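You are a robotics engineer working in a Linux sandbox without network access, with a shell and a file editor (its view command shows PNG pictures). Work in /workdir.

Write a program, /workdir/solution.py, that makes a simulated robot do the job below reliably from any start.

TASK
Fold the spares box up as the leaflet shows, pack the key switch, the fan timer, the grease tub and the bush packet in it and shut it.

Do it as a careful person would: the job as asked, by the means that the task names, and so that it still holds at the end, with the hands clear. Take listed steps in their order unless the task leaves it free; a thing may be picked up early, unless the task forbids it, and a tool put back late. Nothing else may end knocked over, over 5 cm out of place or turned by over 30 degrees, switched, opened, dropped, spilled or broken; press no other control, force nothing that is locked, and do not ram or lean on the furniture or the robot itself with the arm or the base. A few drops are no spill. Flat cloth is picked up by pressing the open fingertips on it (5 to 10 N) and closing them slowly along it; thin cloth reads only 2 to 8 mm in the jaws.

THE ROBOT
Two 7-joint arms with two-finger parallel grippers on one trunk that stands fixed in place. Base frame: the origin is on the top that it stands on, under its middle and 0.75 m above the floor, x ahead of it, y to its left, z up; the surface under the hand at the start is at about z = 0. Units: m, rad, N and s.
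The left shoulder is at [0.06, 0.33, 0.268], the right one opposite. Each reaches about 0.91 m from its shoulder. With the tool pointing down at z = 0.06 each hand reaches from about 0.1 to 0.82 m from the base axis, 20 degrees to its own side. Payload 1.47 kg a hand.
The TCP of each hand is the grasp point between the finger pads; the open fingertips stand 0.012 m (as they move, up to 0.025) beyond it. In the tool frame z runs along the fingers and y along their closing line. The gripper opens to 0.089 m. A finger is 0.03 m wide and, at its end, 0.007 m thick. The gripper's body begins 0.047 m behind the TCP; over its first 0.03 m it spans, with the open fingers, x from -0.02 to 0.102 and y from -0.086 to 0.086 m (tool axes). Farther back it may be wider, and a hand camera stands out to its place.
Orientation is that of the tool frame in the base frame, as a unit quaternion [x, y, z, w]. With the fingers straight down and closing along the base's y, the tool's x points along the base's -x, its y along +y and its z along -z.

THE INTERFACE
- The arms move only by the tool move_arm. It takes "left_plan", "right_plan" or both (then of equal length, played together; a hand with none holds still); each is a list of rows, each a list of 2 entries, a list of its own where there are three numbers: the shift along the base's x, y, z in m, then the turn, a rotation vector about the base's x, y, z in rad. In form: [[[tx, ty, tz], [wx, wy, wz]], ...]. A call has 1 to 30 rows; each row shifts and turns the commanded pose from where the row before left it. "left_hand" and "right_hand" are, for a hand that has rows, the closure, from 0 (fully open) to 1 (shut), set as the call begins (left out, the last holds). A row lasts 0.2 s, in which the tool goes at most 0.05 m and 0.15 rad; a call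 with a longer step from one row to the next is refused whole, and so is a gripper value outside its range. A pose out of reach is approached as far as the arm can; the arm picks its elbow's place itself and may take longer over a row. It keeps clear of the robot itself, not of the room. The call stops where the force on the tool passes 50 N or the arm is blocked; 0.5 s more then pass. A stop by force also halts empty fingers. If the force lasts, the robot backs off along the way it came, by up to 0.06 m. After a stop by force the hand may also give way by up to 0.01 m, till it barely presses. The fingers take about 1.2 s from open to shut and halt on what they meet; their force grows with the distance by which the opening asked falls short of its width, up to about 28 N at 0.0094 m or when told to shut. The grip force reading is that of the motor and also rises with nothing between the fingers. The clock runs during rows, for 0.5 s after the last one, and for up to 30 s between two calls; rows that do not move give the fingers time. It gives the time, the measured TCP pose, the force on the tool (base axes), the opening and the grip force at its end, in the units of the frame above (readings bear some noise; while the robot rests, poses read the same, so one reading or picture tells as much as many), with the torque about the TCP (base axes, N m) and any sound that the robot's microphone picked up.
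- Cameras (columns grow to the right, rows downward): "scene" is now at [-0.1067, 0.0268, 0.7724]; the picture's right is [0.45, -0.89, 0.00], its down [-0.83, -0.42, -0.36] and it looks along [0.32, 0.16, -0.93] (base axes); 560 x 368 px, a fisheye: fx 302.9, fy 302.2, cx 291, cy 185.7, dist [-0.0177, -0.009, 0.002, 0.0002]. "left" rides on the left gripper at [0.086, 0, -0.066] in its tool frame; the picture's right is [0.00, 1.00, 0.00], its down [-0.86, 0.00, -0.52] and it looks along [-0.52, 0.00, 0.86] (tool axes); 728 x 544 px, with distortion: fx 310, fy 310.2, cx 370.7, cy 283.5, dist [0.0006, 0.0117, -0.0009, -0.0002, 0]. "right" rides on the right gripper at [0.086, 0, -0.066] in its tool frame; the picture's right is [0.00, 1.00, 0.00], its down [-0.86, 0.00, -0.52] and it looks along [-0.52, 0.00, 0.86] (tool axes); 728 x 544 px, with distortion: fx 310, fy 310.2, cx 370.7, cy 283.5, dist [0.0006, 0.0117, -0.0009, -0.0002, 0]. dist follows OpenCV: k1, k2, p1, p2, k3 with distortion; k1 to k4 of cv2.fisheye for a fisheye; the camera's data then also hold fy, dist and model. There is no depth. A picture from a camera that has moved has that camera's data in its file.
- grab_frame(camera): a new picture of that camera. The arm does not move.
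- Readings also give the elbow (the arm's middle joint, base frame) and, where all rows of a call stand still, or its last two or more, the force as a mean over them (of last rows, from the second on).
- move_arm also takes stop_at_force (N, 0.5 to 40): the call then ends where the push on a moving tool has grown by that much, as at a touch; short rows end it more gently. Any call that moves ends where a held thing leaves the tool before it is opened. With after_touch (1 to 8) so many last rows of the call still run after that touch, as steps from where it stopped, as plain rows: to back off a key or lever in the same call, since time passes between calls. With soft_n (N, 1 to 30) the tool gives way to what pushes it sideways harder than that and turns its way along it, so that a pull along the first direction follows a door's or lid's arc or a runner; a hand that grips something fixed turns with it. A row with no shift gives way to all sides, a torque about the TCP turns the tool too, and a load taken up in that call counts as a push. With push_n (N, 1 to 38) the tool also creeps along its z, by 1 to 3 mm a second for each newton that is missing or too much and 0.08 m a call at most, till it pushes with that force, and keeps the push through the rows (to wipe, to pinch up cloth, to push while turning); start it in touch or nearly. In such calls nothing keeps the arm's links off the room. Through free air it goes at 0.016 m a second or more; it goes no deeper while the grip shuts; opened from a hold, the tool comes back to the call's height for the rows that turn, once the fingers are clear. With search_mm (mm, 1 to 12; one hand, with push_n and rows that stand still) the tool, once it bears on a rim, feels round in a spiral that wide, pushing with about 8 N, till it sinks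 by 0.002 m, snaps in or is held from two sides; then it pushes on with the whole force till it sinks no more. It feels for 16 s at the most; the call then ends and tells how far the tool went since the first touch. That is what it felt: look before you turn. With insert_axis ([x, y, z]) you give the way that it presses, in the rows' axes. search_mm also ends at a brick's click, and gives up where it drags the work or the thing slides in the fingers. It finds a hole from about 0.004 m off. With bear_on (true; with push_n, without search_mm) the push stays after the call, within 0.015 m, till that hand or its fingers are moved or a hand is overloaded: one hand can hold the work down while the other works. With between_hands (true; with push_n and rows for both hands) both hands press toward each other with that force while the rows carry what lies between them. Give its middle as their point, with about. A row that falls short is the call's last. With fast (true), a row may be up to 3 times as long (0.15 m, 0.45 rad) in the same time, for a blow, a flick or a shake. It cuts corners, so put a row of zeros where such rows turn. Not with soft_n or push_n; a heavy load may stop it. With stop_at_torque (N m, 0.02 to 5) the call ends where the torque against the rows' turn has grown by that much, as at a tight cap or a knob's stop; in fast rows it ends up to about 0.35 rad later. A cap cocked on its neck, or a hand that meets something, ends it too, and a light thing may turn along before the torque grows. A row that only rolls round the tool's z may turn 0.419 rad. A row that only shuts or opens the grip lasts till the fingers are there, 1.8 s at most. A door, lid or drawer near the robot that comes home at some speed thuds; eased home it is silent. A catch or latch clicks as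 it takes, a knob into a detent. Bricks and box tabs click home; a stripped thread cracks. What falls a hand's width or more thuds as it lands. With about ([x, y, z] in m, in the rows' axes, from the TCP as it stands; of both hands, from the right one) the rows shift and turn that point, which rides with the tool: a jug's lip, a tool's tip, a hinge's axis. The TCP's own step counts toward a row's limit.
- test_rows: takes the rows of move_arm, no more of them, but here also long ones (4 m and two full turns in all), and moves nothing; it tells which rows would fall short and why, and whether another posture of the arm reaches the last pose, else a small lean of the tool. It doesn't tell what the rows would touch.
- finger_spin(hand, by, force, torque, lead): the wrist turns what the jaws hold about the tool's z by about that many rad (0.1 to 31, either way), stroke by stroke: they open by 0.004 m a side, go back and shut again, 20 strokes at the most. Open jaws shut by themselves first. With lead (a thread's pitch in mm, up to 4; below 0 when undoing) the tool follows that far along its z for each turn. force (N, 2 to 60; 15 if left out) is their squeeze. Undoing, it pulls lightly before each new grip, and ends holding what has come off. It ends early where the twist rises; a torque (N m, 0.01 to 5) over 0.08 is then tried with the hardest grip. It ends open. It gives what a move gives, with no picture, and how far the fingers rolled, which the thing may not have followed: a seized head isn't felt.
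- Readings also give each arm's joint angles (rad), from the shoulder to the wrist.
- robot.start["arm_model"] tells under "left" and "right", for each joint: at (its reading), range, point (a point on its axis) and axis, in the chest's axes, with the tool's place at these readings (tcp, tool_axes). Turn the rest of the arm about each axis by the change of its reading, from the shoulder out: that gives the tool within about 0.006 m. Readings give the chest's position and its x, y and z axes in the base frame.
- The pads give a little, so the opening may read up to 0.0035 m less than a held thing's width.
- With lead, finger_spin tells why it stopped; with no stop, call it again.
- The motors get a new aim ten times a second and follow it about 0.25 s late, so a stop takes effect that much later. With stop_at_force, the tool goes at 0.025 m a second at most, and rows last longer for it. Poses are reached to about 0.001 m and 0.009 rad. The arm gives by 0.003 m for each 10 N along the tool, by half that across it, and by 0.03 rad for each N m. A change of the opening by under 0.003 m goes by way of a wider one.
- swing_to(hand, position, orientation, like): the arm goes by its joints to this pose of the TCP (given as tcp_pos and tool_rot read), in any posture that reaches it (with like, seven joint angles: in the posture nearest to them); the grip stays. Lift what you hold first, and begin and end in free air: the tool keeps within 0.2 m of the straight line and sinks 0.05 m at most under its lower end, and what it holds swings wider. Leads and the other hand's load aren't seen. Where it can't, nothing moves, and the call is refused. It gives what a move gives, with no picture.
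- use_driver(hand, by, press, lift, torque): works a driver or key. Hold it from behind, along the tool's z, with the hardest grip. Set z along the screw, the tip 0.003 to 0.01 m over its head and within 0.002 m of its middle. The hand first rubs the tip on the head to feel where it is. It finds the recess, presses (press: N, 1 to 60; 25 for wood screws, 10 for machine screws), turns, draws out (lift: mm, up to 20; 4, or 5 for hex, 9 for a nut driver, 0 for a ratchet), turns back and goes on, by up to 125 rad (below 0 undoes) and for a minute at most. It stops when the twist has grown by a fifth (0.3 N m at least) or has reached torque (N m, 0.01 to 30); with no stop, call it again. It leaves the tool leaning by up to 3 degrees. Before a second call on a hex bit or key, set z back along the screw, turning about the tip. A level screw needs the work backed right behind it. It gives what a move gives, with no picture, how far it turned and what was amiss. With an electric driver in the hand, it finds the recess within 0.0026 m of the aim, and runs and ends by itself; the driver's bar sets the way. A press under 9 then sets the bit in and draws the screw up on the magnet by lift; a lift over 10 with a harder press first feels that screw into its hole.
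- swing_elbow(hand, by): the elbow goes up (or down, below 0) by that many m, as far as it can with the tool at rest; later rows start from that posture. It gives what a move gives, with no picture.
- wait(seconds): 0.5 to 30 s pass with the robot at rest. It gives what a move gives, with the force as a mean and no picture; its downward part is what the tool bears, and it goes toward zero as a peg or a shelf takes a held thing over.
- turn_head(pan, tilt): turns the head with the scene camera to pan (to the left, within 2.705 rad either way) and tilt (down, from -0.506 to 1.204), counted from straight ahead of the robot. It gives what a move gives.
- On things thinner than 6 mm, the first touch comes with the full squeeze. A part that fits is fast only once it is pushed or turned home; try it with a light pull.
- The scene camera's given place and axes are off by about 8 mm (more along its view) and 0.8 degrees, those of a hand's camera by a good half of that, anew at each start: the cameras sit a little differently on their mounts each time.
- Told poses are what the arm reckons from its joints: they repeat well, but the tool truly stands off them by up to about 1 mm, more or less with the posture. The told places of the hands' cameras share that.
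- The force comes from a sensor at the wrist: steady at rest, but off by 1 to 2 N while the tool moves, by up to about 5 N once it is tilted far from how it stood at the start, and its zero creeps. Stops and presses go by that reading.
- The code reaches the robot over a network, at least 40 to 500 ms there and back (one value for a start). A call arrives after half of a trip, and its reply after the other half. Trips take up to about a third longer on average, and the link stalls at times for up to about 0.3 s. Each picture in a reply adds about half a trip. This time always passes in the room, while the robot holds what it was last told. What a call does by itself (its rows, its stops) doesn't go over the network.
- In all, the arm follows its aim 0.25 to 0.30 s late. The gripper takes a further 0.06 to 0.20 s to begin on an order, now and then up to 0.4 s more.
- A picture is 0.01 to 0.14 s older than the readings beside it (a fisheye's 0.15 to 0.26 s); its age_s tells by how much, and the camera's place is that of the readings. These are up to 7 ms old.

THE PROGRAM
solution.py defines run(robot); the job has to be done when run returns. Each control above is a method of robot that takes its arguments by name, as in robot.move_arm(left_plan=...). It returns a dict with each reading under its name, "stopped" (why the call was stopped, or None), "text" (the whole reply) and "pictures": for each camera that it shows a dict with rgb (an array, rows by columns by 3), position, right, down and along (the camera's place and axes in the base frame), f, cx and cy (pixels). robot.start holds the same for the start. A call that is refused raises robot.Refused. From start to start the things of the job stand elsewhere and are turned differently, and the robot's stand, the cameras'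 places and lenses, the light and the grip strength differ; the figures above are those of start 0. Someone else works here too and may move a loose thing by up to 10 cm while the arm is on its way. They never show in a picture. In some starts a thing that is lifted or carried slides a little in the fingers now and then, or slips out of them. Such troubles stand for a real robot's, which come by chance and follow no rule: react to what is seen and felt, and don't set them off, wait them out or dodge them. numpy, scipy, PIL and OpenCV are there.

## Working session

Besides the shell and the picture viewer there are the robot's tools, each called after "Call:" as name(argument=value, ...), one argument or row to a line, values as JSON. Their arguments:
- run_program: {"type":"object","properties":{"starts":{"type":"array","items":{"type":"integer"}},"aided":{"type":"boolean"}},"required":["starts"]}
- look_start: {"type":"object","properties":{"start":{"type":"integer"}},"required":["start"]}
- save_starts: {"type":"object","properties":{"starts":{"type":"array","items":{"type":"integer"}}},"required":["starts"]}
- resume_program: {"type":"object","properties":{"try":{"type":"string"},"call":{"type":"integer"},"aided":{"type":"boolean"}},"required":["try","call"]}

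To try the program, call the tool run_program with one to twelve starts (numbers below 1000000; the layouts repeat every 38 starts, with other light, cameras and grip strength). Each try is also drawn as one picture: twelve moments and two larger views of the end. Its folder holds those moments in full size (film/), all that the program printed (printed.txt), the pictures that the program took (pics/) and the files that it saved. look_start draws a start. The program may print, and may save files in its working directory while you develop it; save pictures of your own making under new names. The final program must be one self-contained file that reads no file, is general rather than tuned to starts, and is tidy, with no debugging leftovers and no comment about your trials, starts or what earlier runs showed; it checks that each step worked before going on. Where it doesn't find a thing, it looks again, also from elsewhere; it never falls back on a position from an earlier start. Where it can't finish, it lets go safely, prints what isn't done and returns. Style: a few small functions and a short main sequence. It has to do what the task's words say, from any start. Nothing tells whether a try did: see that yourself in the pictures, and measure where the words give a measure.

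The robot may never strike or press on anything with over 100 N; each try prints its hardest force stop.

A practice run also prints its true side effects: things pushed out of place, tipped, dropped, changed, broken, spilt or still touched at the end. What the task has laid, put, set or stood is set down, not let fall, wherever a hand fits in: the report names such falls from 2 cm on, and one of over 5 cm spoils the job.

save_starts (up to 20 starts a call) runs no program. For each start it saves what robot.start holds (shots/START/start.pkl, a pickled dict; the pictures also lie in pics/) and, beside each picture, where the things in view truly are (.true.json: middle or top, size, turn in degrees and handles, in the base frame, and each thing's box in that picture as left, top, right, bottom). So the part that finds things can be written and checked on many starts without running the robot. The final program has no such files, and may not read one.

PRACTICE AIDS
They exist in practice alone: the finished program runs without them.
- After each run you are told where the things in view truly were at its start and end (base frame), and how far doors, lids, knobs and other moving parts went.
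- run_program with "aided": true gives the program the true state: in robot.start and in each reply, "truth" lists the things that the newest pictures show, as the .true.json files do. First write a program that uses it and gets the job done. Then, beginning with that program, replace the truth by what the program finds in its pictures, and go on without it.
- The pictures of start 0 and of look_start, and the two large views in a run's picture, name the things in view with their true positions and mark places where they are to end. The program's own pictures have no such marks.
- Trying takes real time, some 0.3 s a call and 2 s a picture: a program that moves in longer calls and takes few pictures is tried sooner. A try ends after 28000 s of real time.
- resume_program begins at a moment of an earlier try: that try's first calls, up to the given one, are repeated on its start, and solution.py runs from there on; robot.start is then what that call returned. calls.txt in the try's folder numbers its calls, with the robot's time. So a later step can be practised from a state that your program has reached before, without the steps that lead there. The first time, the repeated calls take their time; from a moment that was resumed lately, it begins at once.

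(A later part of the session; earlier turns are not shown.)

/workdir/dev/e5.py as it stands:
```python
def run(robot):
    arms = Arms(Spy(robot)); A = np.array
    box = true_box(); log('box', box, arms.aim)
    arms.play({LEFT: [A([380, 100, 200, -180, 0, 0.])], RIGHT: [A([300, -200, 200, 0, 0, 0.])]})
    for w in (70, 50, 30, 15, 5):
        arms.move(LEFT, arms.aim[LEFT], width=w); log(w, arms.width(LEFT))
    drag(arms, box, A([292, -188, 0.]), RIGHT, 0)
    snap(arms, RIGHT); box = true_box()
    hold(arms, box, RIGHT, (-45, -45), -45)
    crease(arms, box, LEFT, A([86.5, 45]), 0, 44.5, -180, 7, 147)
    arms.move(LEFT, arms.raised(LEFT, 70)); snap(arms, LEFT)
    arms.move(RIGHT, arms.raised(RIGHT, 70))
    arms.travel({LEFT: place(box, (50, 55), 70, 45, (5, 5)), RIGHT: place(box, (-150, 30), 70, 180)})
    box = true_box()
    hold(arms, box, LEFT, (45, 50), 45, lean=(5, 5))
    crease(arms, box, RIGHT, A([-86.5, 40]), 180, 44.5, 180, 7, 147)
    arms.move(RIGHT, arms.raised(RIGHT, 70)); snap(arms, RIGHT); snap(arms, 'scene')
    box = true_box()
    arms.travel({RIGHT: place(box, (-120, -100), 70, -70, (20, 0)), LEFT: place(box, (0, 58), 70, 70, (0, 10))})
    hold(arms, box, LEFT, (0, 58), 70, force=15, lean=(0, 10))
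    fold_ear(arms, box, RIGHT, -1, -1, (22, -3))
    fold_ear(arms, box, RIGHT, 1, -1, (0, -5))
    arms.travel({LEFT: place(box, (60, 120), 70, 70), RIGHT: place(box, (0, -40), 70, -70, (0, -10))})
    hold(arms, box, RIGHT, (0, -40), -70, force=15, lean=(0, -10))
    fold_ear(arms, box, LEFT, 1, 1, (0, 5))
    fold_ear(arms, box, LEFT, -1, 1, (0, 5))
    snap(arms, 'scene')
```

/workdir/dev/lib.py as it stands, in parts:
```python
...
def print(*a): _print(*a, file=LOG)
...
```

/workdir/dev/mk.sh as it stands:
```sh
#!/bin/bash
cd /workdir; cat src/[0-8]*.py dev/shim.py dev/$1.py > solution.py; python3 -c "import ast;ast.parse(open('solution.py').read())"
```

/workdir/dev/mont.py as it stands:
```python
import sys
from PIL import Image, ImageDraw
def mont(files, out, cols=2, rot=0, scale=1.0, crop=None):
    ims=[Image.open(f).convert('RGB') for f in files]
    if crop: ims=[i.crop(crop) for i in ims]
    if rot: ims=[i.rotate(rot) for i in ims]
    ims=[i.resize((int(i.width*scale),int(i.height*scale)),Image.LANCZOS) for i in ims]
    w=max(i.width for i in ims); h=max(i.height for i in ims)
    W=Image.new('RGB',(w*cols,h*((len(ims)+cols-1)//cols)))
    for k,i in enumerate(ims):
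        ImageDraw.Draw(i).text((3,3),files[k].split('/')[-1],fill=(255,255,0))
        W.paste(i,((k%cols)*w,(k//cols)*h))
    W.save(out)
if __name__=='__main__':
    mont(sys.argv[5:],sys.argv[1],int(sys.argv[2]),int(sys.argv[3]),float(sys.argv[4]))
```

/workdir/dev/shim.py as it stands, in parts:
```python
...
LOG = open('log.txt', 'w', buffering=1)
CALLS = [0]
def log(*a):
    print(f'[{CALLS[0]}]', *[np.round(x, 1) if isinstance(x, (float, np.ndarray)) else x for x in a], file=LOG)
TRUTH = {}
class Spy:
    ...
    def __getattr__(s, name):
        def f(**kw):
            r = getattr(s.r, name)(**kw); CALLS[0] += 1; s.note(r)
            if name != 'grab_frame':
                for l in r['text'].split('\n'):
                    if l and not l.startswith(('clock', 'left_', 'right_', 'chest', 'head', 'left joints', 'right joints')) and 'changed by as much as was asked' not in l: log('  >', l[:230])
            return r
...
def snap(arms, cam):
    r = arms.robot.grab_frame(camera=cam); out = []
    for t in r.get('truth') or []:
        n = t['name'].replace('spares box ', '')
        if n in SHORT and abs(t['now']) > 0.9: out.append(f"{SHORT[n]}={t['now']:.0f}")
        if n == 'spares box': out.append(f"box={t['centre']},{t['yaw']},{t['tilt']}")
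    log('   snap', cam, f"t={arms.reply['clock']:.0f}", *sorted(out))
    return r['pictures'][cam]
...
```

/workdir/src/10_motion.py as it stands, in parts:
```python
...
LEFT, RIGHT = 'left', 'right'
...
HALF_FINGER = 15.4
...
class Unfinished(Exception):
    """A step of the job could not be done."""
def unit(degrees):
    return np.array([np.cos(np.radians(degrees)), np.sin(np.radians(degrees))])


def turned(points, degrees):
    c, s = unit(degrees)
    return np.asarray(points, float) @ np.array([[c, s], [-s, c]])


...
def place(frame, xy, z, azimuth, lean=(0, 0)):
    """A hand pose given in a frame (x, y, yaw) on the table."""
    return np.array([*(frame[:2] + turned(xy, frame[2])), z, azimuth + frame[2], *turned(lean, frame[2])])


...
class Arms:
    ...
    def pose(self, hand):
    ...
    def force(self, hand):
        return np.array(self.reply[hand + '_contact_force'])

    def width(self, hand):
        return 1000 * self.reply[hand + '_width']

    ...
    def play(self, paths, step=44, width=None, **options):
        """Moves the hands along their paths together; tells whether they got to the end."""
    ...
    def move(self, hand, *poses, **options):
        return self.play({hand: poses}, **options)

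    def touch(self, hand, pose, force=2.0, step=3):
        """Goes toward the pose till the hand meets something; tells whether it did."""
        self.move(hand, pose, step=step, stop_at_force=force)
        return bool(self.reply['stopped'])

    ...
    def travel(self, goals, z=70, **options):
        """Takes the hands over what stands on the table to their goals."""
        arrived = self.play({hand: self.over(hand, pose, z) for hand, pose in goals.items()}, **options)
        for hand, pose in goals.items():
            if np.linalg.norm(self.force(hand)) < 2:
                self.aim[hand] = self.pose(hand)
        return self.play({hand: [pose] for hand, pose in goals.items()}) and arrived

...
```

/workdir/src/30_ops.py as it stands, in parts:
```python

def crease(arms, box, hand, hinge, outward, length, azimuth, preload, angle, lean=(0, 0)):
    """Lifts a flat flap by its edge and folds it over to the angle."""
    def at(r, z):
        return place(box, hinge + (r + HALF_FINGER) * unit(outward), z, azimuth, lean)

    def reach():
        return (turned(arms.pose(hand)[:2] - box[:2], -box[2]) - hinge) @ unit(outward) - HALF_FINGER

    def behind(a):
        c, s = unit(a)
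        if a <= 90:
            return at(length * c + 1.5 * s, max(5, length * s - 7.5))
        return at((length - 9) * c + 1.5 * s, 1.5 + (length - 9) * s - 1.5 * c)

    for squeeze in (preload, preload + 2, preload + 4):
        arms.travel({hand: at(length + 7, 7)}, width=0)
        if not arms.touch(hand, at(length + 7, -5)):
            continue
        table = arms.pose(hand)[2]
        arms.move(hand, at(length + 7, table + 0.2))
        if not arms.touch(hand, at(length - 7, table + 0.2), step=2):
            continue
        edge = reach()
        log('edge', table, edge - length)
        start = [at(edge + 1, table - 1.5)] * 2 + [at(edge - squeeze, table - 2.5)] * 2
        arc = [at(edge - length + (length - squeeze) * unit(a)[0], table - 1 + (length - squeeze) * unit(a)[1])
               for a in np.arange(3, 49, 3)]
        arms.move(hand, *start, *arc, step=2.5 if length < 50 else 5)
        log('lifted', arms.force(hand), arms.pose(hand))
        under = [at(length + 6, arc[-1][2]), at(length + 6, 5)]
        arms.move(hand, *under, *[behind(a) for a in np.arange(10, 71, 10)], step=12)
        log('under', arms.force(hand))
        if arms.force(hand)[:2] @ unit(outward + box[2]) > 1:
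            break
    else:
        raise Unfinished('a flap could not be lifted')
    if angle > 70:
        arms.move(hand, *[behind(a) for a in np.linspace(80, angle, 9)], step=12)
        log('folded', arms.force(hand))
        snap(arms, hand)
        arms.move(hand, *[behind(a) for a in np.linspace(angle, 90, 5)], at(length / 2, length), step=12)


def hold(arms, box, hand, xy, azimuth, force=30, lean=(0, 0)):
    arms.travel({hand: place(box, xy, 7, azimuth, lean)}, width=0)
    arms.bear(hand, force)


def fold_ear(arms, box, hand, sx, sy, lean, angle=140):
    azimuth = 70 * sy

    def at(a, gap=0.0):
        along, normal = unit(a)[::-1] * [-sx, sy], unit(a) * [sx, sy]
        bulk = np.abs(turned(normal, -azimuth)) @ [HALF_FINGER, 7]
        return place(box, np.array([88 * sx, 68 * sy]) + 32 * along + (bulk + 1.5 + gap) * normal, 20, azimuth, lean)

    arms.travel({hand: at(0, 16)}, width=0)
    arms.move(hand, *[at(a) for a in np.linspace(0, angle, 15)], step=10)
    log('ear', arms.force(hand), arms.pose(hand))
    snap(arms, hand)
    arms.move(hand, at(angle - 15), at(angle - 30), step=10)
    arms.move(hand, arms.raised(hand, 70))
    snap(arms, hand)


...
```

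Call:
run_program(
  starts=[2],
  aided=true,
)

```text
start 2: the program crashed; ended at 102 s after 54 calls; force stops 0; side effects: spares box is still touched; picture: runs/013_start2/film.png
truly, at the start (base frame, m): spares box middle [0.274, -0.196, 0.002], turned 178.0 degrees; key switch middle [0.286, 0.229, 0.022], turned -137.0 degrees; spares box inside top [0.274, -0.197, 0.003], turned 178.0 degrees; fan timer middle [0.358, 0.173, 0.024], turned -137.0 degrees; grease tub middle [0.291, 0.105, 0.022], turned -137.0 degrees; bush packet middle [0.218, 0.159, 0.019], turned -47.0 degrees; spares tray middle [0.294, 0.168, 0.007], turned -137.0 degrees; fan vane middle [0.442, -0.05, 0.655], turned 0.0 degrees; spares box inner wall middle [0.28, -0.05, 0.002], turned to 0.0 degrees (shut 90.0, open 0.0); spares box wall top middle [0.279, -0.075, 0.002], turned to -0.0 degrees (shut 90.0, open 0.0); fan vane middle [0.442, -0.12, 0.655], turned 0.0 degrees; spares box front wall middle [0.278, -0.101, 0.002], turned to -0.0 degrees (shut 90.0, open 0.0); fan vane middle [0.442, 0.02, 0.655], turned 0.0 degrees; spares box left front ear middle [0.387, -0.104, 0.002], turned to -0.0 degrees (shut 90.0, open 0.0); rim cap middle [0.442, 0.09, 0.645], turned -90.0 degrees; fan vane middle [0.442, -0.19, 0.655], turned 0.0 degrees
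truly, at the end (base frame, m): spares box middle [0.298, -0.193, 0.002], turned 179.0 degrees; spares box inside top [0.298, -0.195, 0.003], turned 179.0 degrees; grease tub middle [0.291, 0.105, 0.022], turned -137.0 degrees; spares box left front ear middle [0.393, -0.097, 0.023], turned to -0.8 degrees (shut 90.0, open 0.0); spares box front wall middle [0.299, -0.099, 0.002], turned to 0.1 degrees (shut 90.0, open 0.0); spares box right side middle [0.19, -0.192, 0.01], turned to 21.8 degrees (shut 90.0, open 0.0); spares box left side middle [0.392, -0.194, 0.023], turned to 70.8 degrees (shut 90.0, open 0.0); spares box right front ear middle [0.191, -0.095, 0.01], turned to 0.2 degrees (shut 90.0, open 0.0); spares box wall top middle [0.299, -0.073, 0.002], turned to -0.0 degrees (shut 90.0, open 0.0); spares box inner wall middle [0.299, -0.047, 0.002], turned to -0.0 degrees (shut 90.0, open 0.0); spares box right back ear middle [0.189, -0.285, 0.01], turned to 0.3 degrees (shut 90.0, open 0.0); spares box left back ear middle [0.391, -0.288, 0.023], turned to -0.8 degrees (shut 90.0, open 0.0); spares box back wall middle [0.297, -0.287, 0.002], turned to -0.0 degrees (shut 90.0, open 0.0); spares box right lid wing middle [0.197, -0.378, 0.002], turned to 0.0 degrees (shut 90.0, open 0.0); spares box lid middle [0.296, -0.376, 0.002], turned to -0.0 degrees (shut 90.0, open 0.0); spares box left lid wing middle [0.395, -0.38, 0.002], turned to 0.0 degrees (shut 90.0, open 0.0)
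truly, parts that move: spares box inner wall turns from 90 (shut) to 0 (open) degrees: 0 at the start, 0 to 0 on the way, -0 at the end; spares box wall top turns from 90 (shut) to 0 (open) degrees: -0 at the start, -0 to -0 on the way, -0 at the end; spares box front wall turns from 90 (shut) to 0 (open) degrees: -0 at the start, -0 to 0.2 on the way, 0.1 at the end; spares box left front ear turns from 90 (shut) to 0 (open) degrees: -0 at the start, -3.9 to 0.3 on the way, -0.8 at the end; spares box left side turns from 90 (shut) to 0 (open) degrees: 0 at the start, 0 to 136.8 on the way, 70.8 at the end; spares box back wall turns from 90 (shut) to 0 (open) degrees: -0 at the start, -0 to 0.2 on the way, -0 at the end; spares box left back ear turns from 90 (shut) to 0 (open) degrees: 0 at the start, -3.9 to 0.2 on the way, -0.8 at the end; spares box right side turns from 90 (shut) to 0 (open) degrees: 0 at the start, 0 to 50.2 on the way, 21.8 at the end
Traceback (most recent call last):
  File "solution.py", line 250, in run
    crease(arms, box, RIGHT, A([-86.5, 40]), 180, 44.5, 180, 7, 147)
    ~~~~~~^^^^^^^^^^^^^^^^^^^^^^^^^^^^^^^^^^^^^^^^^^^^^^^^^^^^^^^^^^
  File "solution.py", line 160, in crease
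    raise Unfinished('a flap could not be lifted')
<run_path>.Unfinished: a flap could not be lifted
```

```bash
cd /workdir && cat runs/013_start2/log.txt
```

```text
[0] box [ 274. -196.   -2.] {'left': array([ 450.6,  327.7,  212.6, -179.9,   -0. ,    0.1]), 'right': array([315.6, -55.9, 318.1, 180. ,  -0. ,  -0. ])}
[2] 70 70.0
[3] 50 49.9
[4] 30 29.9
[5] 15 14.7
[6] 5 5.9
[10] press [-5.3 -2.6 14.3] [ 274.  -195.6   -8.8   -1.9    0.2   -0. ]
[11] dragged [-5.3 -1.5 12.5] [ 292.4 -188.6   -9.4   -0.6    0.1    0.3]
[13]    snap right t=19 box=[0.289, -0.191, 0.002],178.0,0
[21] edge 0.4 1.7
[22] lifted [8.8 2.  1.3] [ 427.4 -147.7   28.4 -181.4   -0.8   -0.2]
[23] under [ 4.9 -1.3  1. ]
[24] folded [3.6 0.6 7. ]
[25]    snap left t=45 BEf=-4 FEf=-4 Sf=137 box=[0.29, -0.188, 0.001],179.0,0
[28]    snap left t=48 Sf=71 box=[0.29, -0.188, 0.001],179.0,0
[40] edge 0.7 -1.9
[41] lifted [-12.3  -1.9   3.6] [ 157.9 -146.9   27.6  179.5    1.     0.6]
[42] under [0.2 0.  0.1]
[52] edge 0.6 -6.2
[53] lifted [-9.9 -1.7  5.3] [ 167.3 -146.6   25.2  179.3    0.6    0.2]
[54] under [0.  0.  0.1]
```

View /workdir/runs/013_start2/film.png

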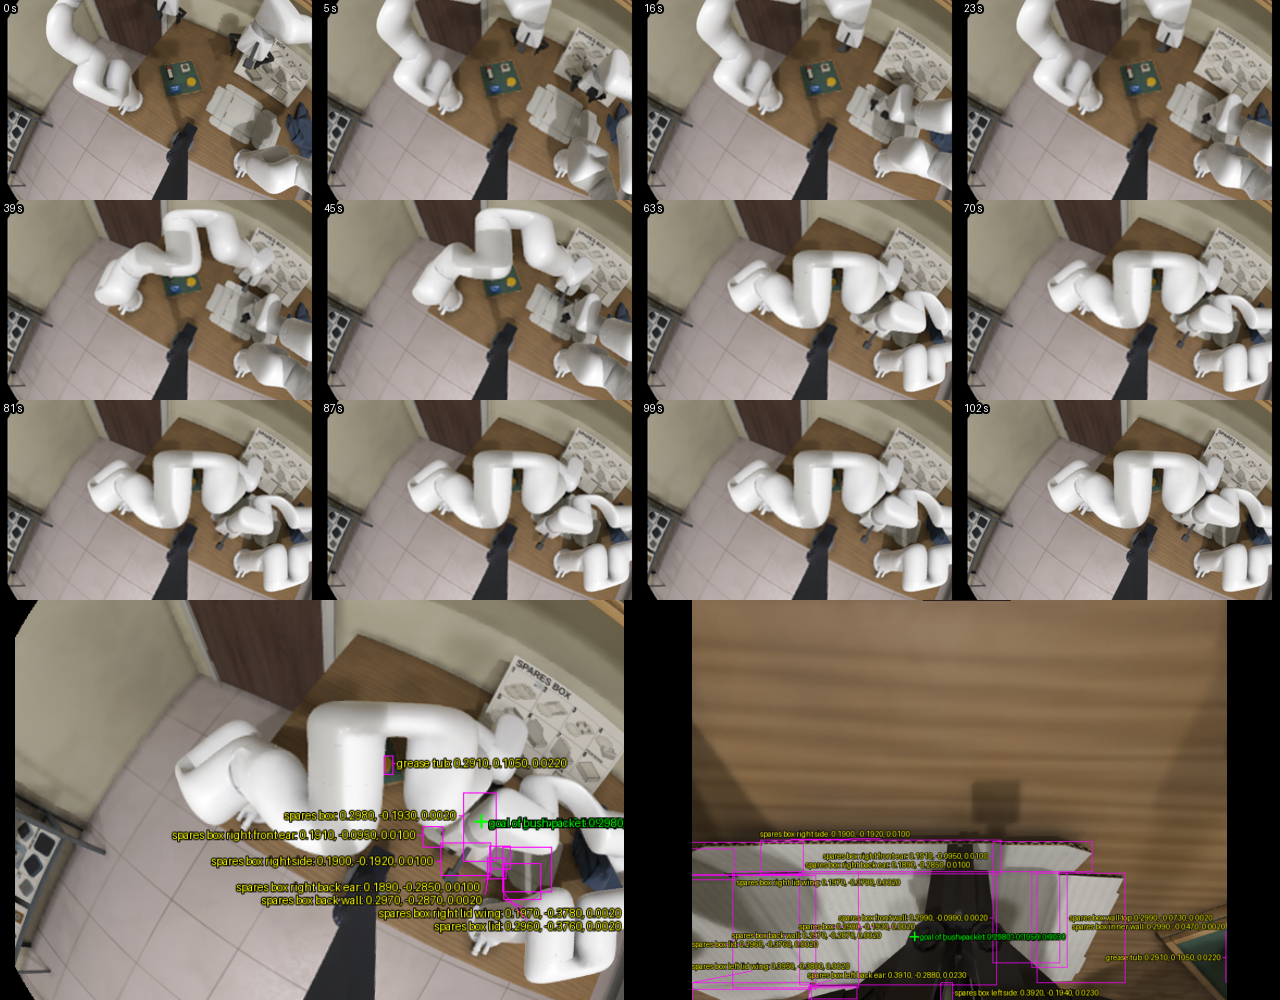

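```bash
cd /workdir && python3 - <<'EOF'
s=open('src/30_ops.py').read()
a=s.index('def crease'); b=s.index('def hold')
s=s[:a]+'''def crease(arms, box, hand, hinge, outward, length, azimuth, preload, angle, lean=(0, 0)):
    """Lifts a flat flap by its edge and folds it over to the angle."""
    def at(r, z):
        return place(box, hinge + (r + HALF_FINGER) * unit(outward), z, azimuth, lean)

    def reach():
        return (turned(arms.pose(hand)[:2] - box[:2], -box[2]) - hinge) @ unit(outward) - HALF_FINGER

    def push():
        return arms.force(hand)[:2] @ unit(outward + box[2])

    def behind(a):
        c, s = unit(a)
        return at(root + (length - 9) * c + 1.5 * s, table + 1 + (length - 9) * s - 1.5 * c)

    for wanted in (preload, preload + 1.5, preload + 3):
        arms.travel({hand: at(length + 7, 7)}, width=0)
        if not arms.touch(hand, at(length + 7, -5)):
            continue
        table = arms.pose(hand)[2]
        arms.move(hand, at(length + 7, table + 0.2))
        if not arms.touch(hand, at(length - 9, table + 0.2), step=2):
            continue
        edge = reach()
        arms.move(hand, *[at(edge + 1, table - 1.5)] * 2, at(edge - 4, table - 2.2), step=2.5)
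        squeeze = np.clip(4 * wanted / max(push(), 1), 3, 11)
        root = edge - length
        log('edge', table, root, push(), squeeze)
        arc = [at(root + (length - squeeze) * unit(a)[0], table - 1 + (length - squeeze) * unit(a)[1])
               for a in np.arange(3, 52, 3)]
        arms.move(hand, at(edge - squeeze, table - 2.5), *arc, behind(56), behind(65), step=6)
        log('lifted', arms.force(hand))
        if push() > 1:
            break
    else:
        raise Unfinished('a flap could not be lifted')
    if angle > 70:
        arms.move(hand, *[behind(a) for a in np.linspace(75, angle, 9)], step=12)
        log('folded', arms.force(hand))
        snap(arms, hand)
        arms.move(hand, *[behind(a) for a in np.linspace(angle, 90, 5)], at(length / 2, length), step=12)


'''+s[b:]
s=s.replace('force=30','force=37').replace('at(0, 16)','at(0, 22)')
open('src/30_ops.py','w').write(s)
s=open('dev/e5.py').read()
s=s.replace('7, 147','9.5, 150').replace("    for w in (70, 50, 30, 15, 5):\n        arms.move(LEFT, arms.aim[LEFT], width=w); log(w, arms.width(LEFT))\n","").replace('lean=(5, 5)','lean=(5, 0)')
open('dev/e5.py','w').write(s)
EOF
dev/mk.sh e5
```

```text
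(no output)
```

Call:
run_program(
  starts=[2],
  aided=true,
)

```text
start 2: the program ran to its end; ended at 132 s after 83 calls; force stops 1, the hardest at 50 N; side effects: spares box is still touched; picture: runs/014_start2/film.png
truly, at the start (base frame, m): spares box middle [0.274, -0.196, 0.002], turned 178.0 degrees; key switch middle [0.286, 0.229, 0.022], turned -137.0 degrees; spares box inside top [0.274, -0.197, 0.003], turned 178.0 degrees; fan timer middle [0.358, 0.173, 0.024], turned -137.0 degrees; grease tub middle [0.291, 0.105, 0.022], turned -137.0 degrees; bush packet middle [0.218, 0.159, 0.019], turned -47.0 degrees; spares tray middle [0.294, 0.168, 0.007], turned -137.0 degrees; fan vane middle [0.442, -0.05, 0.655], turned 0.0 degrees; spares box inner wall middle [0.28, -0.05, 0.002], turned to 0.0 degrees (shut 90.0, open 0.0); spares box wall top middle [0.279, -0.075, 0.002], turned to -0.0 degrees (shut 90.0, open 0.0); fan vane middle [0.442, -0.12, 0.655], turned 0.0 degrees; spares box front wall middle [0.278, -0.101, 0.002], turned to -0.0 degrees (shut 90.0, open 0.0); fan vane middle [0.442, 0.02, 0.655], turned 0.0 degrees; spares box left front ear middle [0.387, -0.104, 0.002], turned to -0.0 degrees (shut 90.0, open 0.0); rim cap middle [0.442, 0.09, 0.645], turned -90.0 degrees; fan vane middle [0.442, -0.19, 0.655], turned 0.0 degrees
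truly, at the end (base frame, m): spares box middle [0.342, -0.165, 0.002], turned -160.0 degrees; spares box inside top [0.342, -0.166, 0.003], turned -160.0 degrees; spares box right back ear middle [0.276, -0.289, 0.014], turned to -1.0 degrees (shut 90.0, open 0.0); spares box right side middle [0.244, -0.201, 0.015], turned to 36.5 degrees (shut 90.0, open 0.0); spares box right front ear middle [0.21, -0.11, 0.014], turned to -1.6 degrees (shut 90.0, open 0.0); spares box back wall middle [0.374, -0.253, 0.002], turned to 0.2 degrees (shut 90.0, open 0.0); spares box front wall middle [0.309, -0.076, 0.002], turned to 0.1 degrees (shut 90.0, open 0.0); spares box wall top middle [0.301, -0.052, 0.002], turned to 0.0 degrees (shut 90.0, open 0.0); spares box right lid wing middle [0.313, -0.373, 0.002], turned to 0.1 degrees (shut 90.0, open 0.0); spares box inner wall middle [0.292, -0.028, 0.002], turned to -0.0 degrees (shut 90.0, open 0.0); spares box lid middle [0.405, -0.337, 0.002], turned to -0.2 degrees (shut 90.0, open 0.0); spares box left side middle [0.435, -0.131, 0.02], turned to 55.0 degrees (shut 90.0, open 0.0); spares box left front ear middle [0.402, -0.04, 0.02], turned to -1.0 degrees (shut 90.0, open 0.0); spares box left lid wing middle [0.499, -0.305, 0.002], turned to -0.0 degrees (shut 90.0, open 0.0); spares box lid flap middle [0.434, -0.416, 0.002], turned to 0.0 degrees (shut 90.0, open 0.0); spares tray middle [0.294, 0.168, 0.007], turned -137.0 degrees
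truly, parts that move: spares box inner wall turns from 90 (shut) to 0 (open) degrees: 0 at the start, 0 to 0 on the way, -0 at the end; spares box wall top turns from 90 (shut) to 0 (open) degrees: -0 at the start, -0 to -0 on the way, 0 at the end; spares box front wall turns from 90 (shut) to 0 (open) degrees: -0 at the start, -0 to 0.3 on the way, 0.1 at the end; spares box left front ear turns from 90 (shut) to 0 (open) degrees: -0 at the start, -4 to -0 on the way, -1 at the end; spares box left side turns from 90 (shut) to 0 (open) degrees: 0 at the start, 0 to 136.9 on the way, 55 at the end; spares box back wall turns from 90 (shut) to 0 (open) degrees: -0 at the start, -0.2 to 0.3 on the way, 0.2 at the end; spares box left back ear turns from 90 (shut) to 0 (open) degrees: 0 at the start, -4 to 0.1 on the way, -1 at the end; spares box right side turns from 90 (shut) to 0 (open) degrees: 0 at the start, 0 to 93.6 on the way, 36.5 at the end
```

```bash
cd /workdir && cat runs/014_start2/log.txt
```

```text
[0] box [ 274. -196.   -2.] {'left': array([ 450.6,  327.7,  212.6, -179.9,   -0. ,    0.1]), 'right': array([315.6, -55.9, 318.1, 180. ,  -0. ,  -0. ])}
[5] press [-2.3 -4.  12.3] [ 275.1 -195.3   -9.    -2.4    0.     0.1]
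[6]   > stops so far: 1, the hardest at 50 N
[6]   > stopped in row 2 (right hand): the force on the tool passed its limit at 50 N (the readings are from after the stop); the commanded pose is now the measured one
[6] dragged [ 0.  -0.1  2. ] [ 277.7 -194.    -8.7   -2.1   -0.1    0. ]
[7]   > stops so far: 1, the hardest at 50 N
[8]    snap right t=13 box=[0.276, -0.194, 0.002],177.0,0
[9]   > stops so far: 1, the hardest at 50 N
[10]   > stops so far: 1, the hardest at 50 N
[11]   > stops so far: 1, the hardest at 50 N
[12]   > stops so far: 1, the hardest at 50 N
[13]   > stops so far: 1, the hardest at 50 N
[14]   > stops so far: 1, the hardest at 50 N
[15]   > stops so far: 1, the hardest at 50 N
[16]   > stops so far: 1, the hardest at 50 N
[17]   > stops so far: 1, the hardest at 50 N
[17] edge 0.4 1.4 4.6 8.2
[18]   > stops so far: 1, the hardest at 50 N
[18] lifted [7.2 1.1 3.7]
[19]   > stops so far: 1, the hardest at 50 N
[19] folded [4.  1.1 7.2]
[20]    snap left t=39 BEf=-4 FEf=-4 Sf=137 box=[0.277, -0.192, 0.001],178.0,0
[21]   > stops so far: 1, the hardest at 50 N
[22]   > stops so far: 1, the hardest at 50 N
[23]    snap left t=42 BEf=-1 FEf=-1 Sf=71 box=[0.277, -0.192, 0.001],178.0,0
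[24]   > stops so far: 1, the hardest at 50 N
[25]   > stops so far: 1, the hardest at 50 N
[26]   > stops so far: 1, the hardest at 50 N
[27]   > stops so far: 1, the hardest at 50 N
[28]   > stops so far: 1, the hardest at 50 N
[29]   > stops so far: 1, the hardest at 50 N
[30]   > stops so far: 1, the hardest at 50 N
[31]   > stops so far: 1, the hardest at 50 N
[32]   > stops so far: 1, the hardest at 50 N
[33]   > stops so far: 1, the hardest at 50 N
[34]   > stops so far: 1, the hardest at 50 N
[35]   > stops so far: 1, the hardest at 50 N
[36]   > stops so far: 1, the hardest at 50 N
[36] edge 0.6 -2.2 6.5 5.8
[37]   > stops so far: 1, the hardest at 50 N
[37] lifted [-6.7 -0.2  3.5]
[38]   > right hand out of reach, approached as far as the arm can: row 5 (row 5: the arm would meet the other arm; short by 0.005 m and 0.0 rad)
[38]   > stops so far: 1, the hardest at 50 N
[38] folded [-3.8  0.7  2.4]
[39]    snap right t=71 BEf=-1 FEf=-1 Sf=71 Sn=94 box=[0.283, -0.196, 0.002],178.0,0
[40]   > right hand out of reach, approached as far as the arm can: row 1 (row 1: the arm would meet the other arm; short by 0.01 m and 0.0 rad)
[40]   > stops so far: 1, the hardest at 50 N
[41]   > right hand out of reach, approached as far as the arm can: row 1 (row 1: the arm would meet the other arm; short by 0.018 m and 0.0 rad)
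[41]   > stops so far: 1, the hardest at 50 N
[42]    snap right t=73 BEf=-1 FEf=-1 Sf=71 Sn=48 box=[0.283, -0.196, 0.002],178.0,0
[43]    snap scene t=73 BEf=-1 FEf=-1 Sf=71 Sn=48 box=[0.283, -0.196, 0.002],178.0,0
[44]   > left hand out of reach, approached as far as the arm can: row 3 (row 3: the arm would meet the other arm; short by 0.006 m and 0.07 rad)
[44]   > right hand out of reach, approached as far as the arm can: row 3 (row 3: the arm would meet the other arm; short by 0.003 m and 0.07 rad)
[44]   > stops so far: 2, the hardest at 50 N
[44]   > stopped in row 3 (left hand): the arm was blocked (arm near the other arm); the commanded pose is now the measured one
[45]   > stops so far: 2, the hardest at 50 N
[46]   > stops so far: 2, the hardest at 50 N
[47]   > stops so far: 2, the hardest at 50 N
[48]   > stops so far: 2, the hardest at 50 N
[49]   > stops so far: 2, the hardest at 50 N
[50]   > right hand out of reach, approached as far as the arm can: row 4 (row 4: the arm would meet the robot's body; short by 0.004 m and 0.0 rad)
[50]   > stops so far: 2, the hardest at 50 N
[51]   > right hand out of reach, approached as far as the arm can: row 1 (row 1: the arm would meet the robot's body; short by 0.006 m and 0.017 rad)
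[51]   > stops so far: 2, the hardest at 50 N
[52]   > stops so far: 2, the hardest at 50 N
[52] ear [ -7.3 -11.    6. ] [ 225.7 -252.6   19.6  -72.2   22.1   -3.1]
[53]    snap right t=94 BEf=-1 BEn=-1 FEf=-1 Sf=70 Sn=24 box=[0.331, -0.161, 0.002],-157.0,0
[54]   > stops so far: 2, the hardest at 50 N
[55]   > stops so far: 2, the hardest at 50 N
[56]    snap right t=96 BEf=-1 BEn=-1 FEf=-1 Sf=70 Sn=36 box=[0.333, -0.162, 0.002],-155.0,0
[57]   > stops so far: 2, the hardest at 50 N
[58]   > stops so far: 2, the hardest at 50 N
[59]   > stops so far: 2, the hardest at 50 N
[59] ear [0.2 0.2 0.2] [ 338.4 -249.8   19.3  -72.2   -0.3   -5.1]
[60]    snap right t=103 BEf=-1 BEn=-1 FEf=-1 Sf=70 Sn=36 box=[0.333, -0.162, 0.002],-155.0,0
[61]   > stops so far: 2, the hardest at 50 N
[62]   > stops so far: 2, the hardest at 50 N
[63]    snap right t=106 BEf=-1 BEn=-1 FEf=-1 Sf=70 Sn=36 box=[0.333, -0.162, 0.002],-155.0,0
[64]   > stops so far: 2, the hardest at 50 N
[65]   > stops so far: 2, the hardest at 50 N
[66]   > stops so far: 2, the hardest at 50 N
[67]   > stops so far: 2, the hardest at 50 N
[68]   > stops so far: 2, the hardest at 50 N
[69]   > stops so far: 2, the hardest at 50 N
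[70]   > stops so far: 2, the hardest at 50 N
[71]   > stops so far: 2, the hardest at 50 N
[71] ear [-0.1  0.4 -0.2] [ 343.6 -144.5   21.    68.    -0.1    5.3]
[72]    snap left t=119 BEf=-1 BEn=-1 FEf=-1 Sf=55 Sn=37 box=[0.333, -0.161, 0.002],-155.0,0
[73]   > stops so far: 2, the hardest at 50 N
[74]   > stops so far: 2, the hardest at 50 N
[75]    snap left t=122 BEf=-1 BEn=-1 FEf=-1 Sf=55 Sn=37 box=[0.333, -0.161, 0.002],-155.0,0
[76]   > stops so far: 2, the hardest at 50 N
[77]   > stops so far: 2, the hardest at 50 N
[78]   > stops so far: 2, the hardest at 50 N
[78] ear [ 0.   0.5 -0.2] [ 231.5 -140.3   20.4   68.2    0.2    5.1]
[79]    snap left t=130 BEf=-1 BEn=-1 FEf=-1 FEn=-2 Sf=55 Sn=36 box=[0.342, -0.165, 0.002],-160.0,0
[80]   > stops so far: 2, the hardest at 50 N
[81]   > stops so far: 2, the hardest at 50 N
[82]    snap left t=132 BEf=-1 BEn=-1 FEf=-1 FEn=-2 Sf=55 Sn=36 box=[0.342, -0.165, 0.002],-160.0,0
[83]    snap scene t=132 BEf=-1 BEn=-1 FEf=-1 FEn=-2 Sf=55 Sn=36 box=[0.342, -0.165, 0.002],-160.0,0
```

```bash
cd /workdir && python3 - <<'EOF'
s=open('dev/shim.py').read()
s=s.replace("and 'changed by as much as was asked' not in l","and 'changed by as much as was asked' not in l and 'stops so far' not in l")
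s=s.replace("            if name != 'grab_frame':\n","            print(json.dumps(dict({k: v for k, v in r.items() if k not in ('pictures', 'text', 'arm_model')}, call=CALLS[0], name=name, opts={k: v for k, v in kw.items() if 'plan' not in k}), default=lambda o: o.tolist()), file=RAW)\n            if name != 'grab_frame':\n")
s=s.replace("CALLS = [0]","CALLS = [0]\nimport json\nRAW = open('raw.txt', 'w', buffering=1)")
open('dev/shim.py','w').write(s)
EOF
ls runs/014_start2/film; sed -n 1,12p runs/014_start2/calls.txt; python3 dev/mont.py /tmp/m.png 2 0 1.3 runs/014_start2/pics/043_scene.png runs/014_start2/pics/039_right.png runs/014_start2/pics/020_left.png runs/014_start2/pics/023_left.png
```

```text
00_0s.png
01_11s.png
02_25s.png
03_36s.png
04_50s.png
05_63s.png
06_73s.png
07_87s.png
08_99s.png
09_111s.png
10_130s.png
11_132s.png
1 5.4 s move_arm
2 7.4 s move_arm
3 8.3 s move_arm
4 9.6 s move_arm
5 10.5 s move_arm
6 11.7 s move_arm
7 12.7 s move_arm
8 12.8 s grab_frame
9 18.3 s move_arm
10 19.1 s move_arm
11 20.8 s move_arm
12 24.8 s move_armTraceback (most recent call last):
  File "/workdir/dev/mont.py", line 15, in <module>
    mont(sys.argv[5:],sys.argv[1],int(sys.argv[2]),int(sys.argv[3]),float(sys.argv[4]))
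    ~~~~^^^^^^^^^^^^^^^^^^^^^^^^^^^^^^^^^^^^^^^^^^^^^^^^^^^^^^^^^^^^^^^^^^^^^^^^^^^^^^^
  File "/workdir/dev/mont.py", line 4, in mont
    ims=[Image.open(f).convert('RGB') for f in files]
         ~~~~~~~~~~^^^
    fp = builtins.open(filename, "rb")
FileNotFoundError: [Errno 2] No such file or directory: 'runs/014_start2/pics/043_scene.png'
```

View /tmp/m.png

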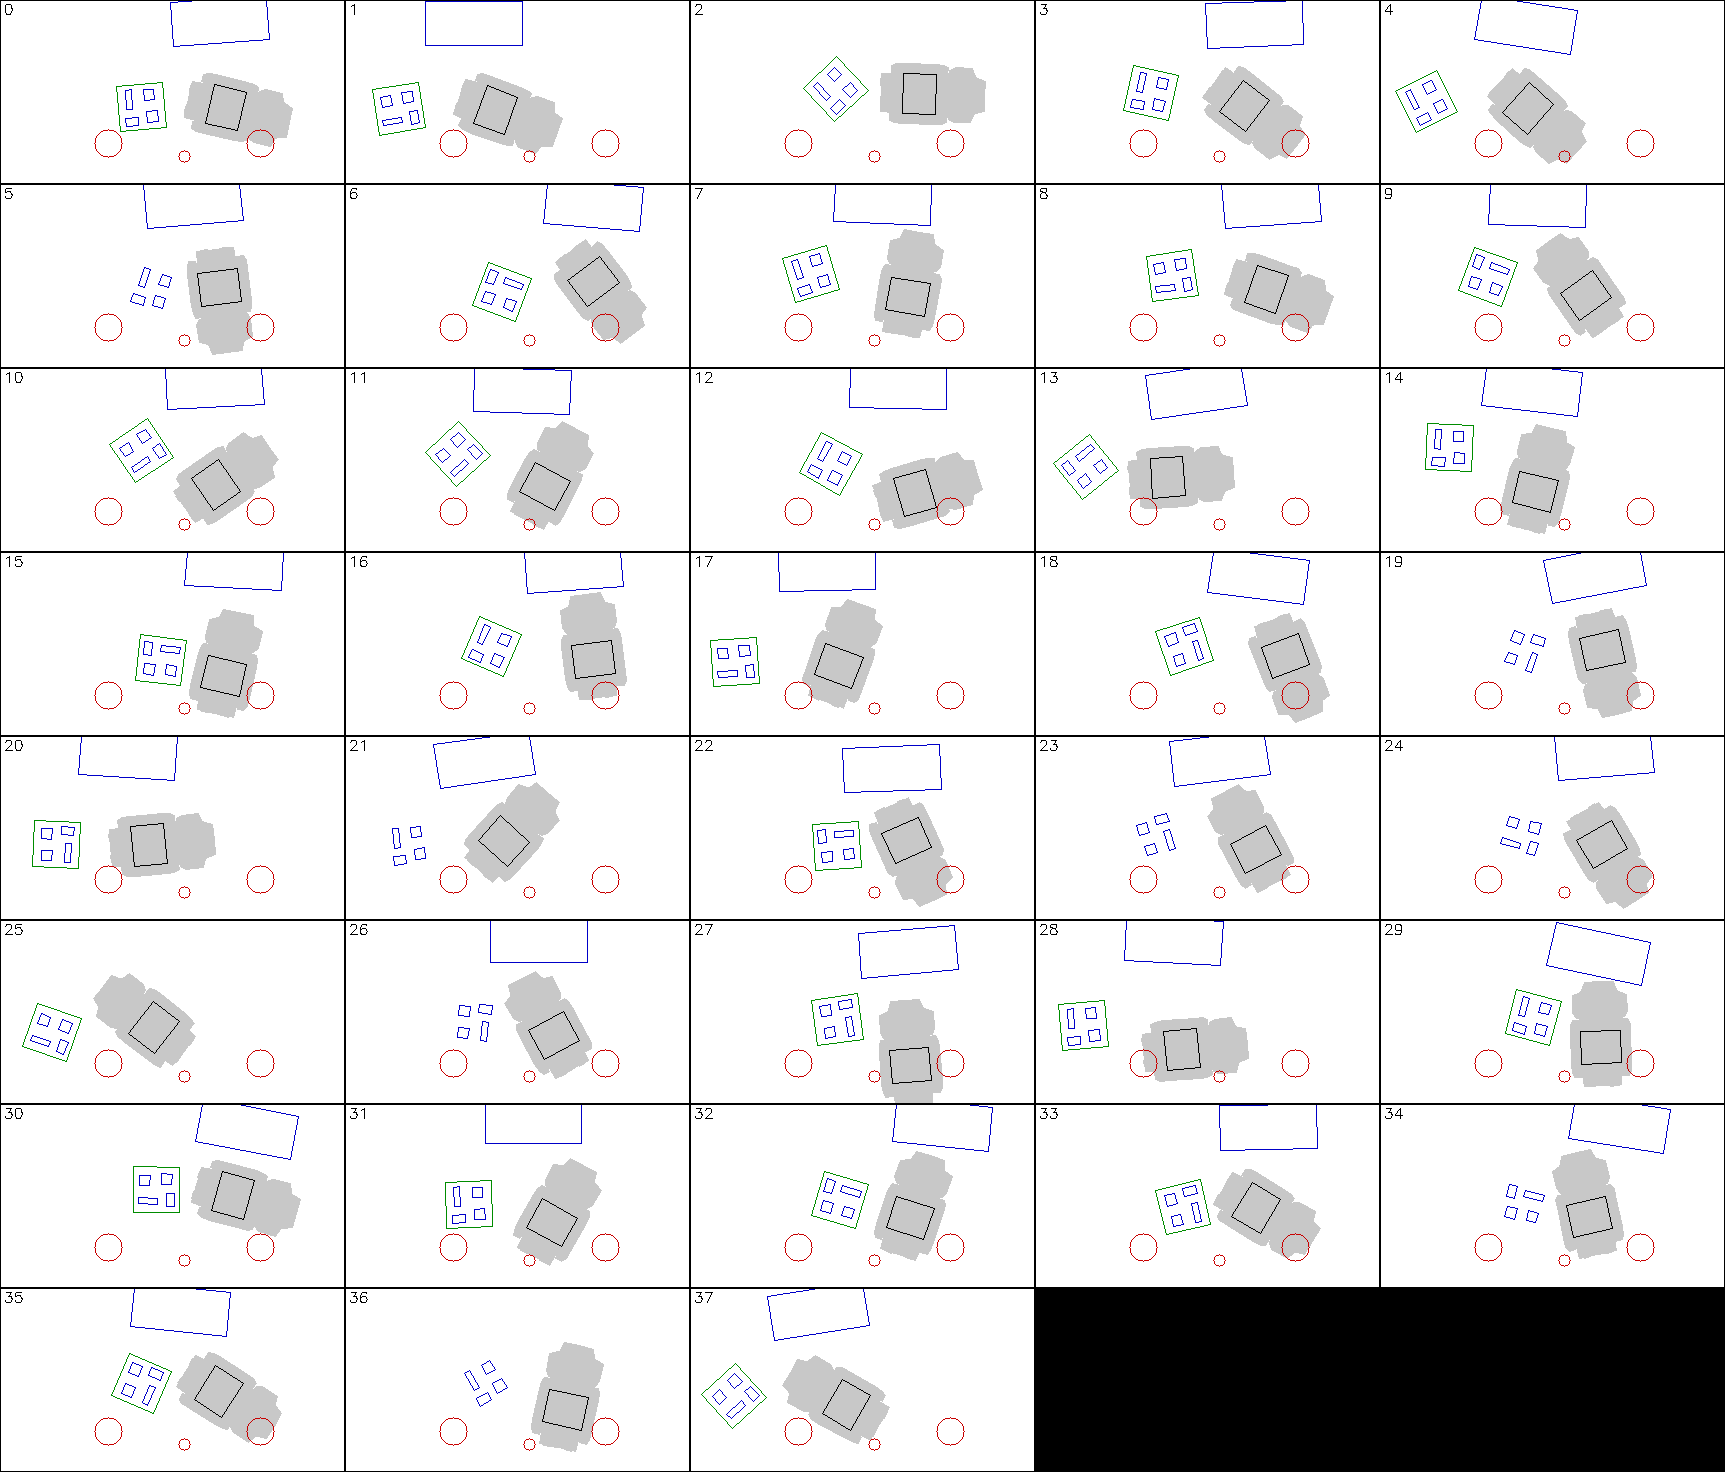

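```bash
cd /workdir && rm -f /tmp/m.png; ls runs/014_start2/pics/*.png | xargs -n1 basename | tr '\n' ' '; python3 dev/mont.py /tmp/m.png 2 0 1.0 runs/014_start2/film/01_11s.png runs/014_start2/film/06_73s.png $(ls runs/014_start2/pics/*_left.png | sed -n 2,3p)
```

```text
000_left.png 000_right.png 000_scene.png 010_right.png 026_left.png 030_left.png 050_right.png 053_right.png 054_scene.png 067_right.png 070_right.png 075_right.png 079_right.png 090_left.png 093_left.png 098_left.png 101_left.png 102_scene.png 
```

View /tmp/m.png

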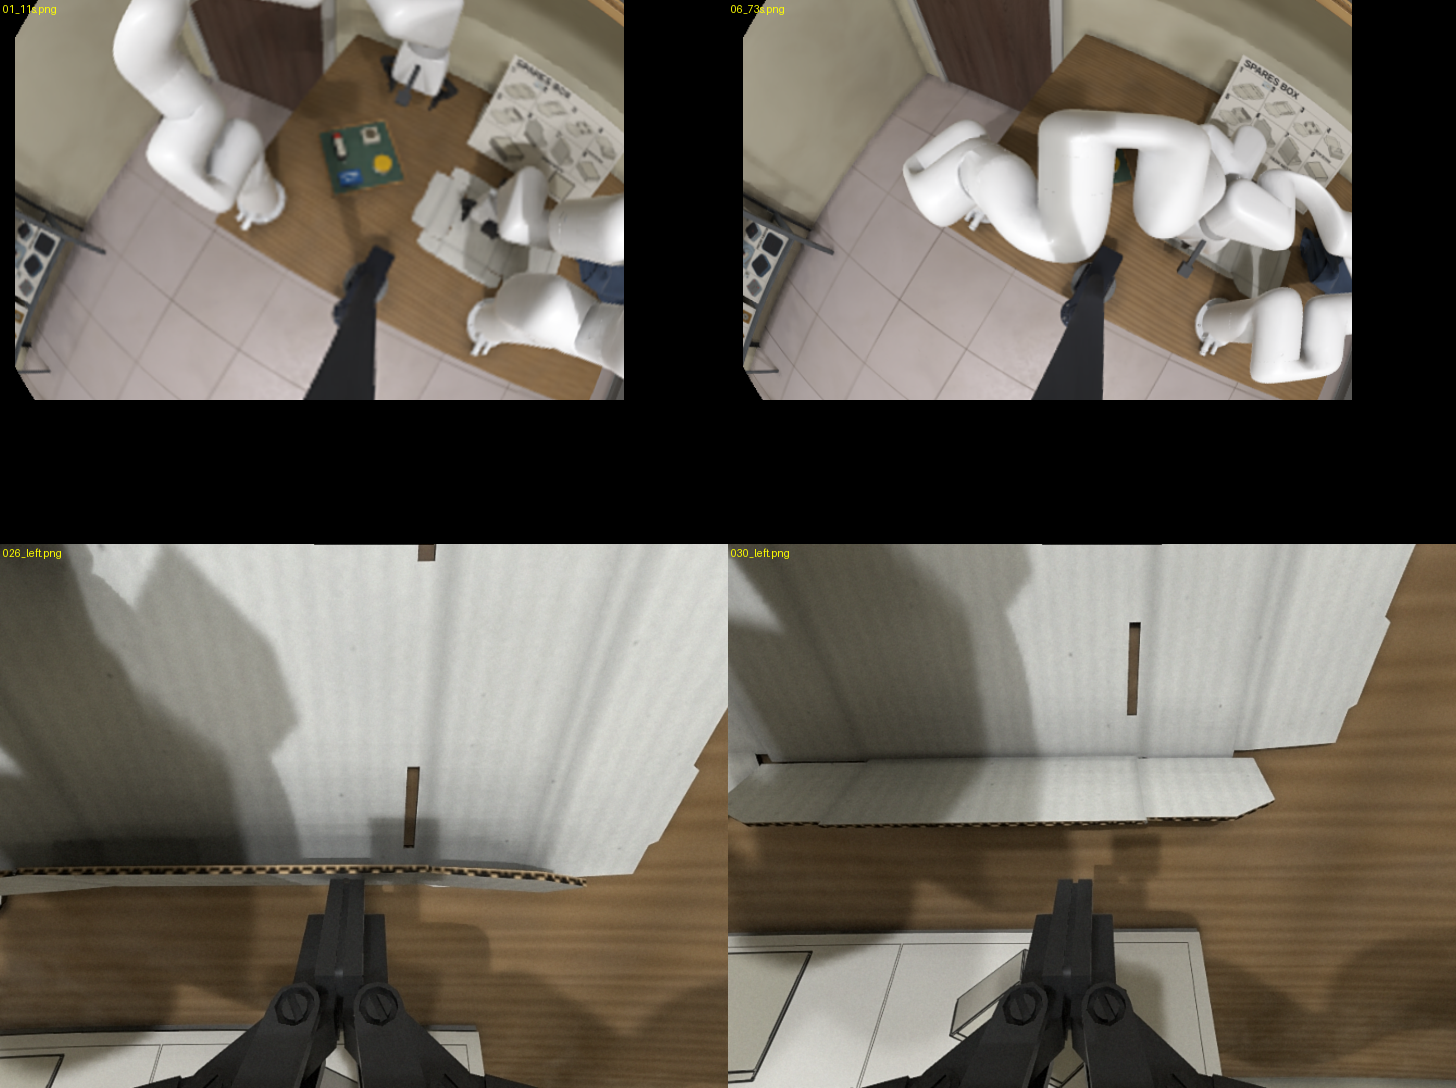

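```bash
cd /workdir && cat > dev/e6.py <<'EOF'

def run(robot):
    arms = Arms(Spy(robot)); A = np.array
    rng = np.random.default_rng(int(robot.start['right_tcp_pos'][0] * 1e4))
    Z = 75
    for k in range(14):
        c = A([rng.uniform(240, 340), rng.uniform(-200, 170)])
        d = rng.uniform(-5, 185)
        gap = unit(d) * 105
        L = A([*(c + gap), Z, rng.choice([70, 45, 70]), 0, 0]); R = A([*(c - gap), Z, rng.choice([-70, -45, -70]), 0, 0])
        if np.hypot(L[0] - 60, L[1] - 330) < 190 or np.hypot(R[0] - 60, R[1] + 330) < 190 or max(L[0], R[0]) > 425: continue
        arms.play({LEFT: [A([c[0], c[1] + 130, 110, L[3], 0, 0])], RIGHT: [A([c[0], c[1] - 130, 110, R[3], 0, 0])]}, width=0)
        for hand, other, P, Q in ((LEFT, RIGHT, L, R), (RIGHT, LEFT, R, L)):
            arms.play({LEFT: [L], RIGHT: [R]})
            goal = P.copy(); goal[:2] = Q[:2] + (P[:2] - Q[:2]) * 0.3
            arms.move(hand, goal, step=15)
            log('probe', hand, arms.pose(LEFT), arms.pose(RIGHT), np.linalg.norm(arms.pose(LEFT)[:2] - arms.pose(RIGHT)[:2]))
        arms.play({LEFT: [L], RIGHT: [R]})
EOF
dev/mk.sh e6
```

```text
(no output)
```

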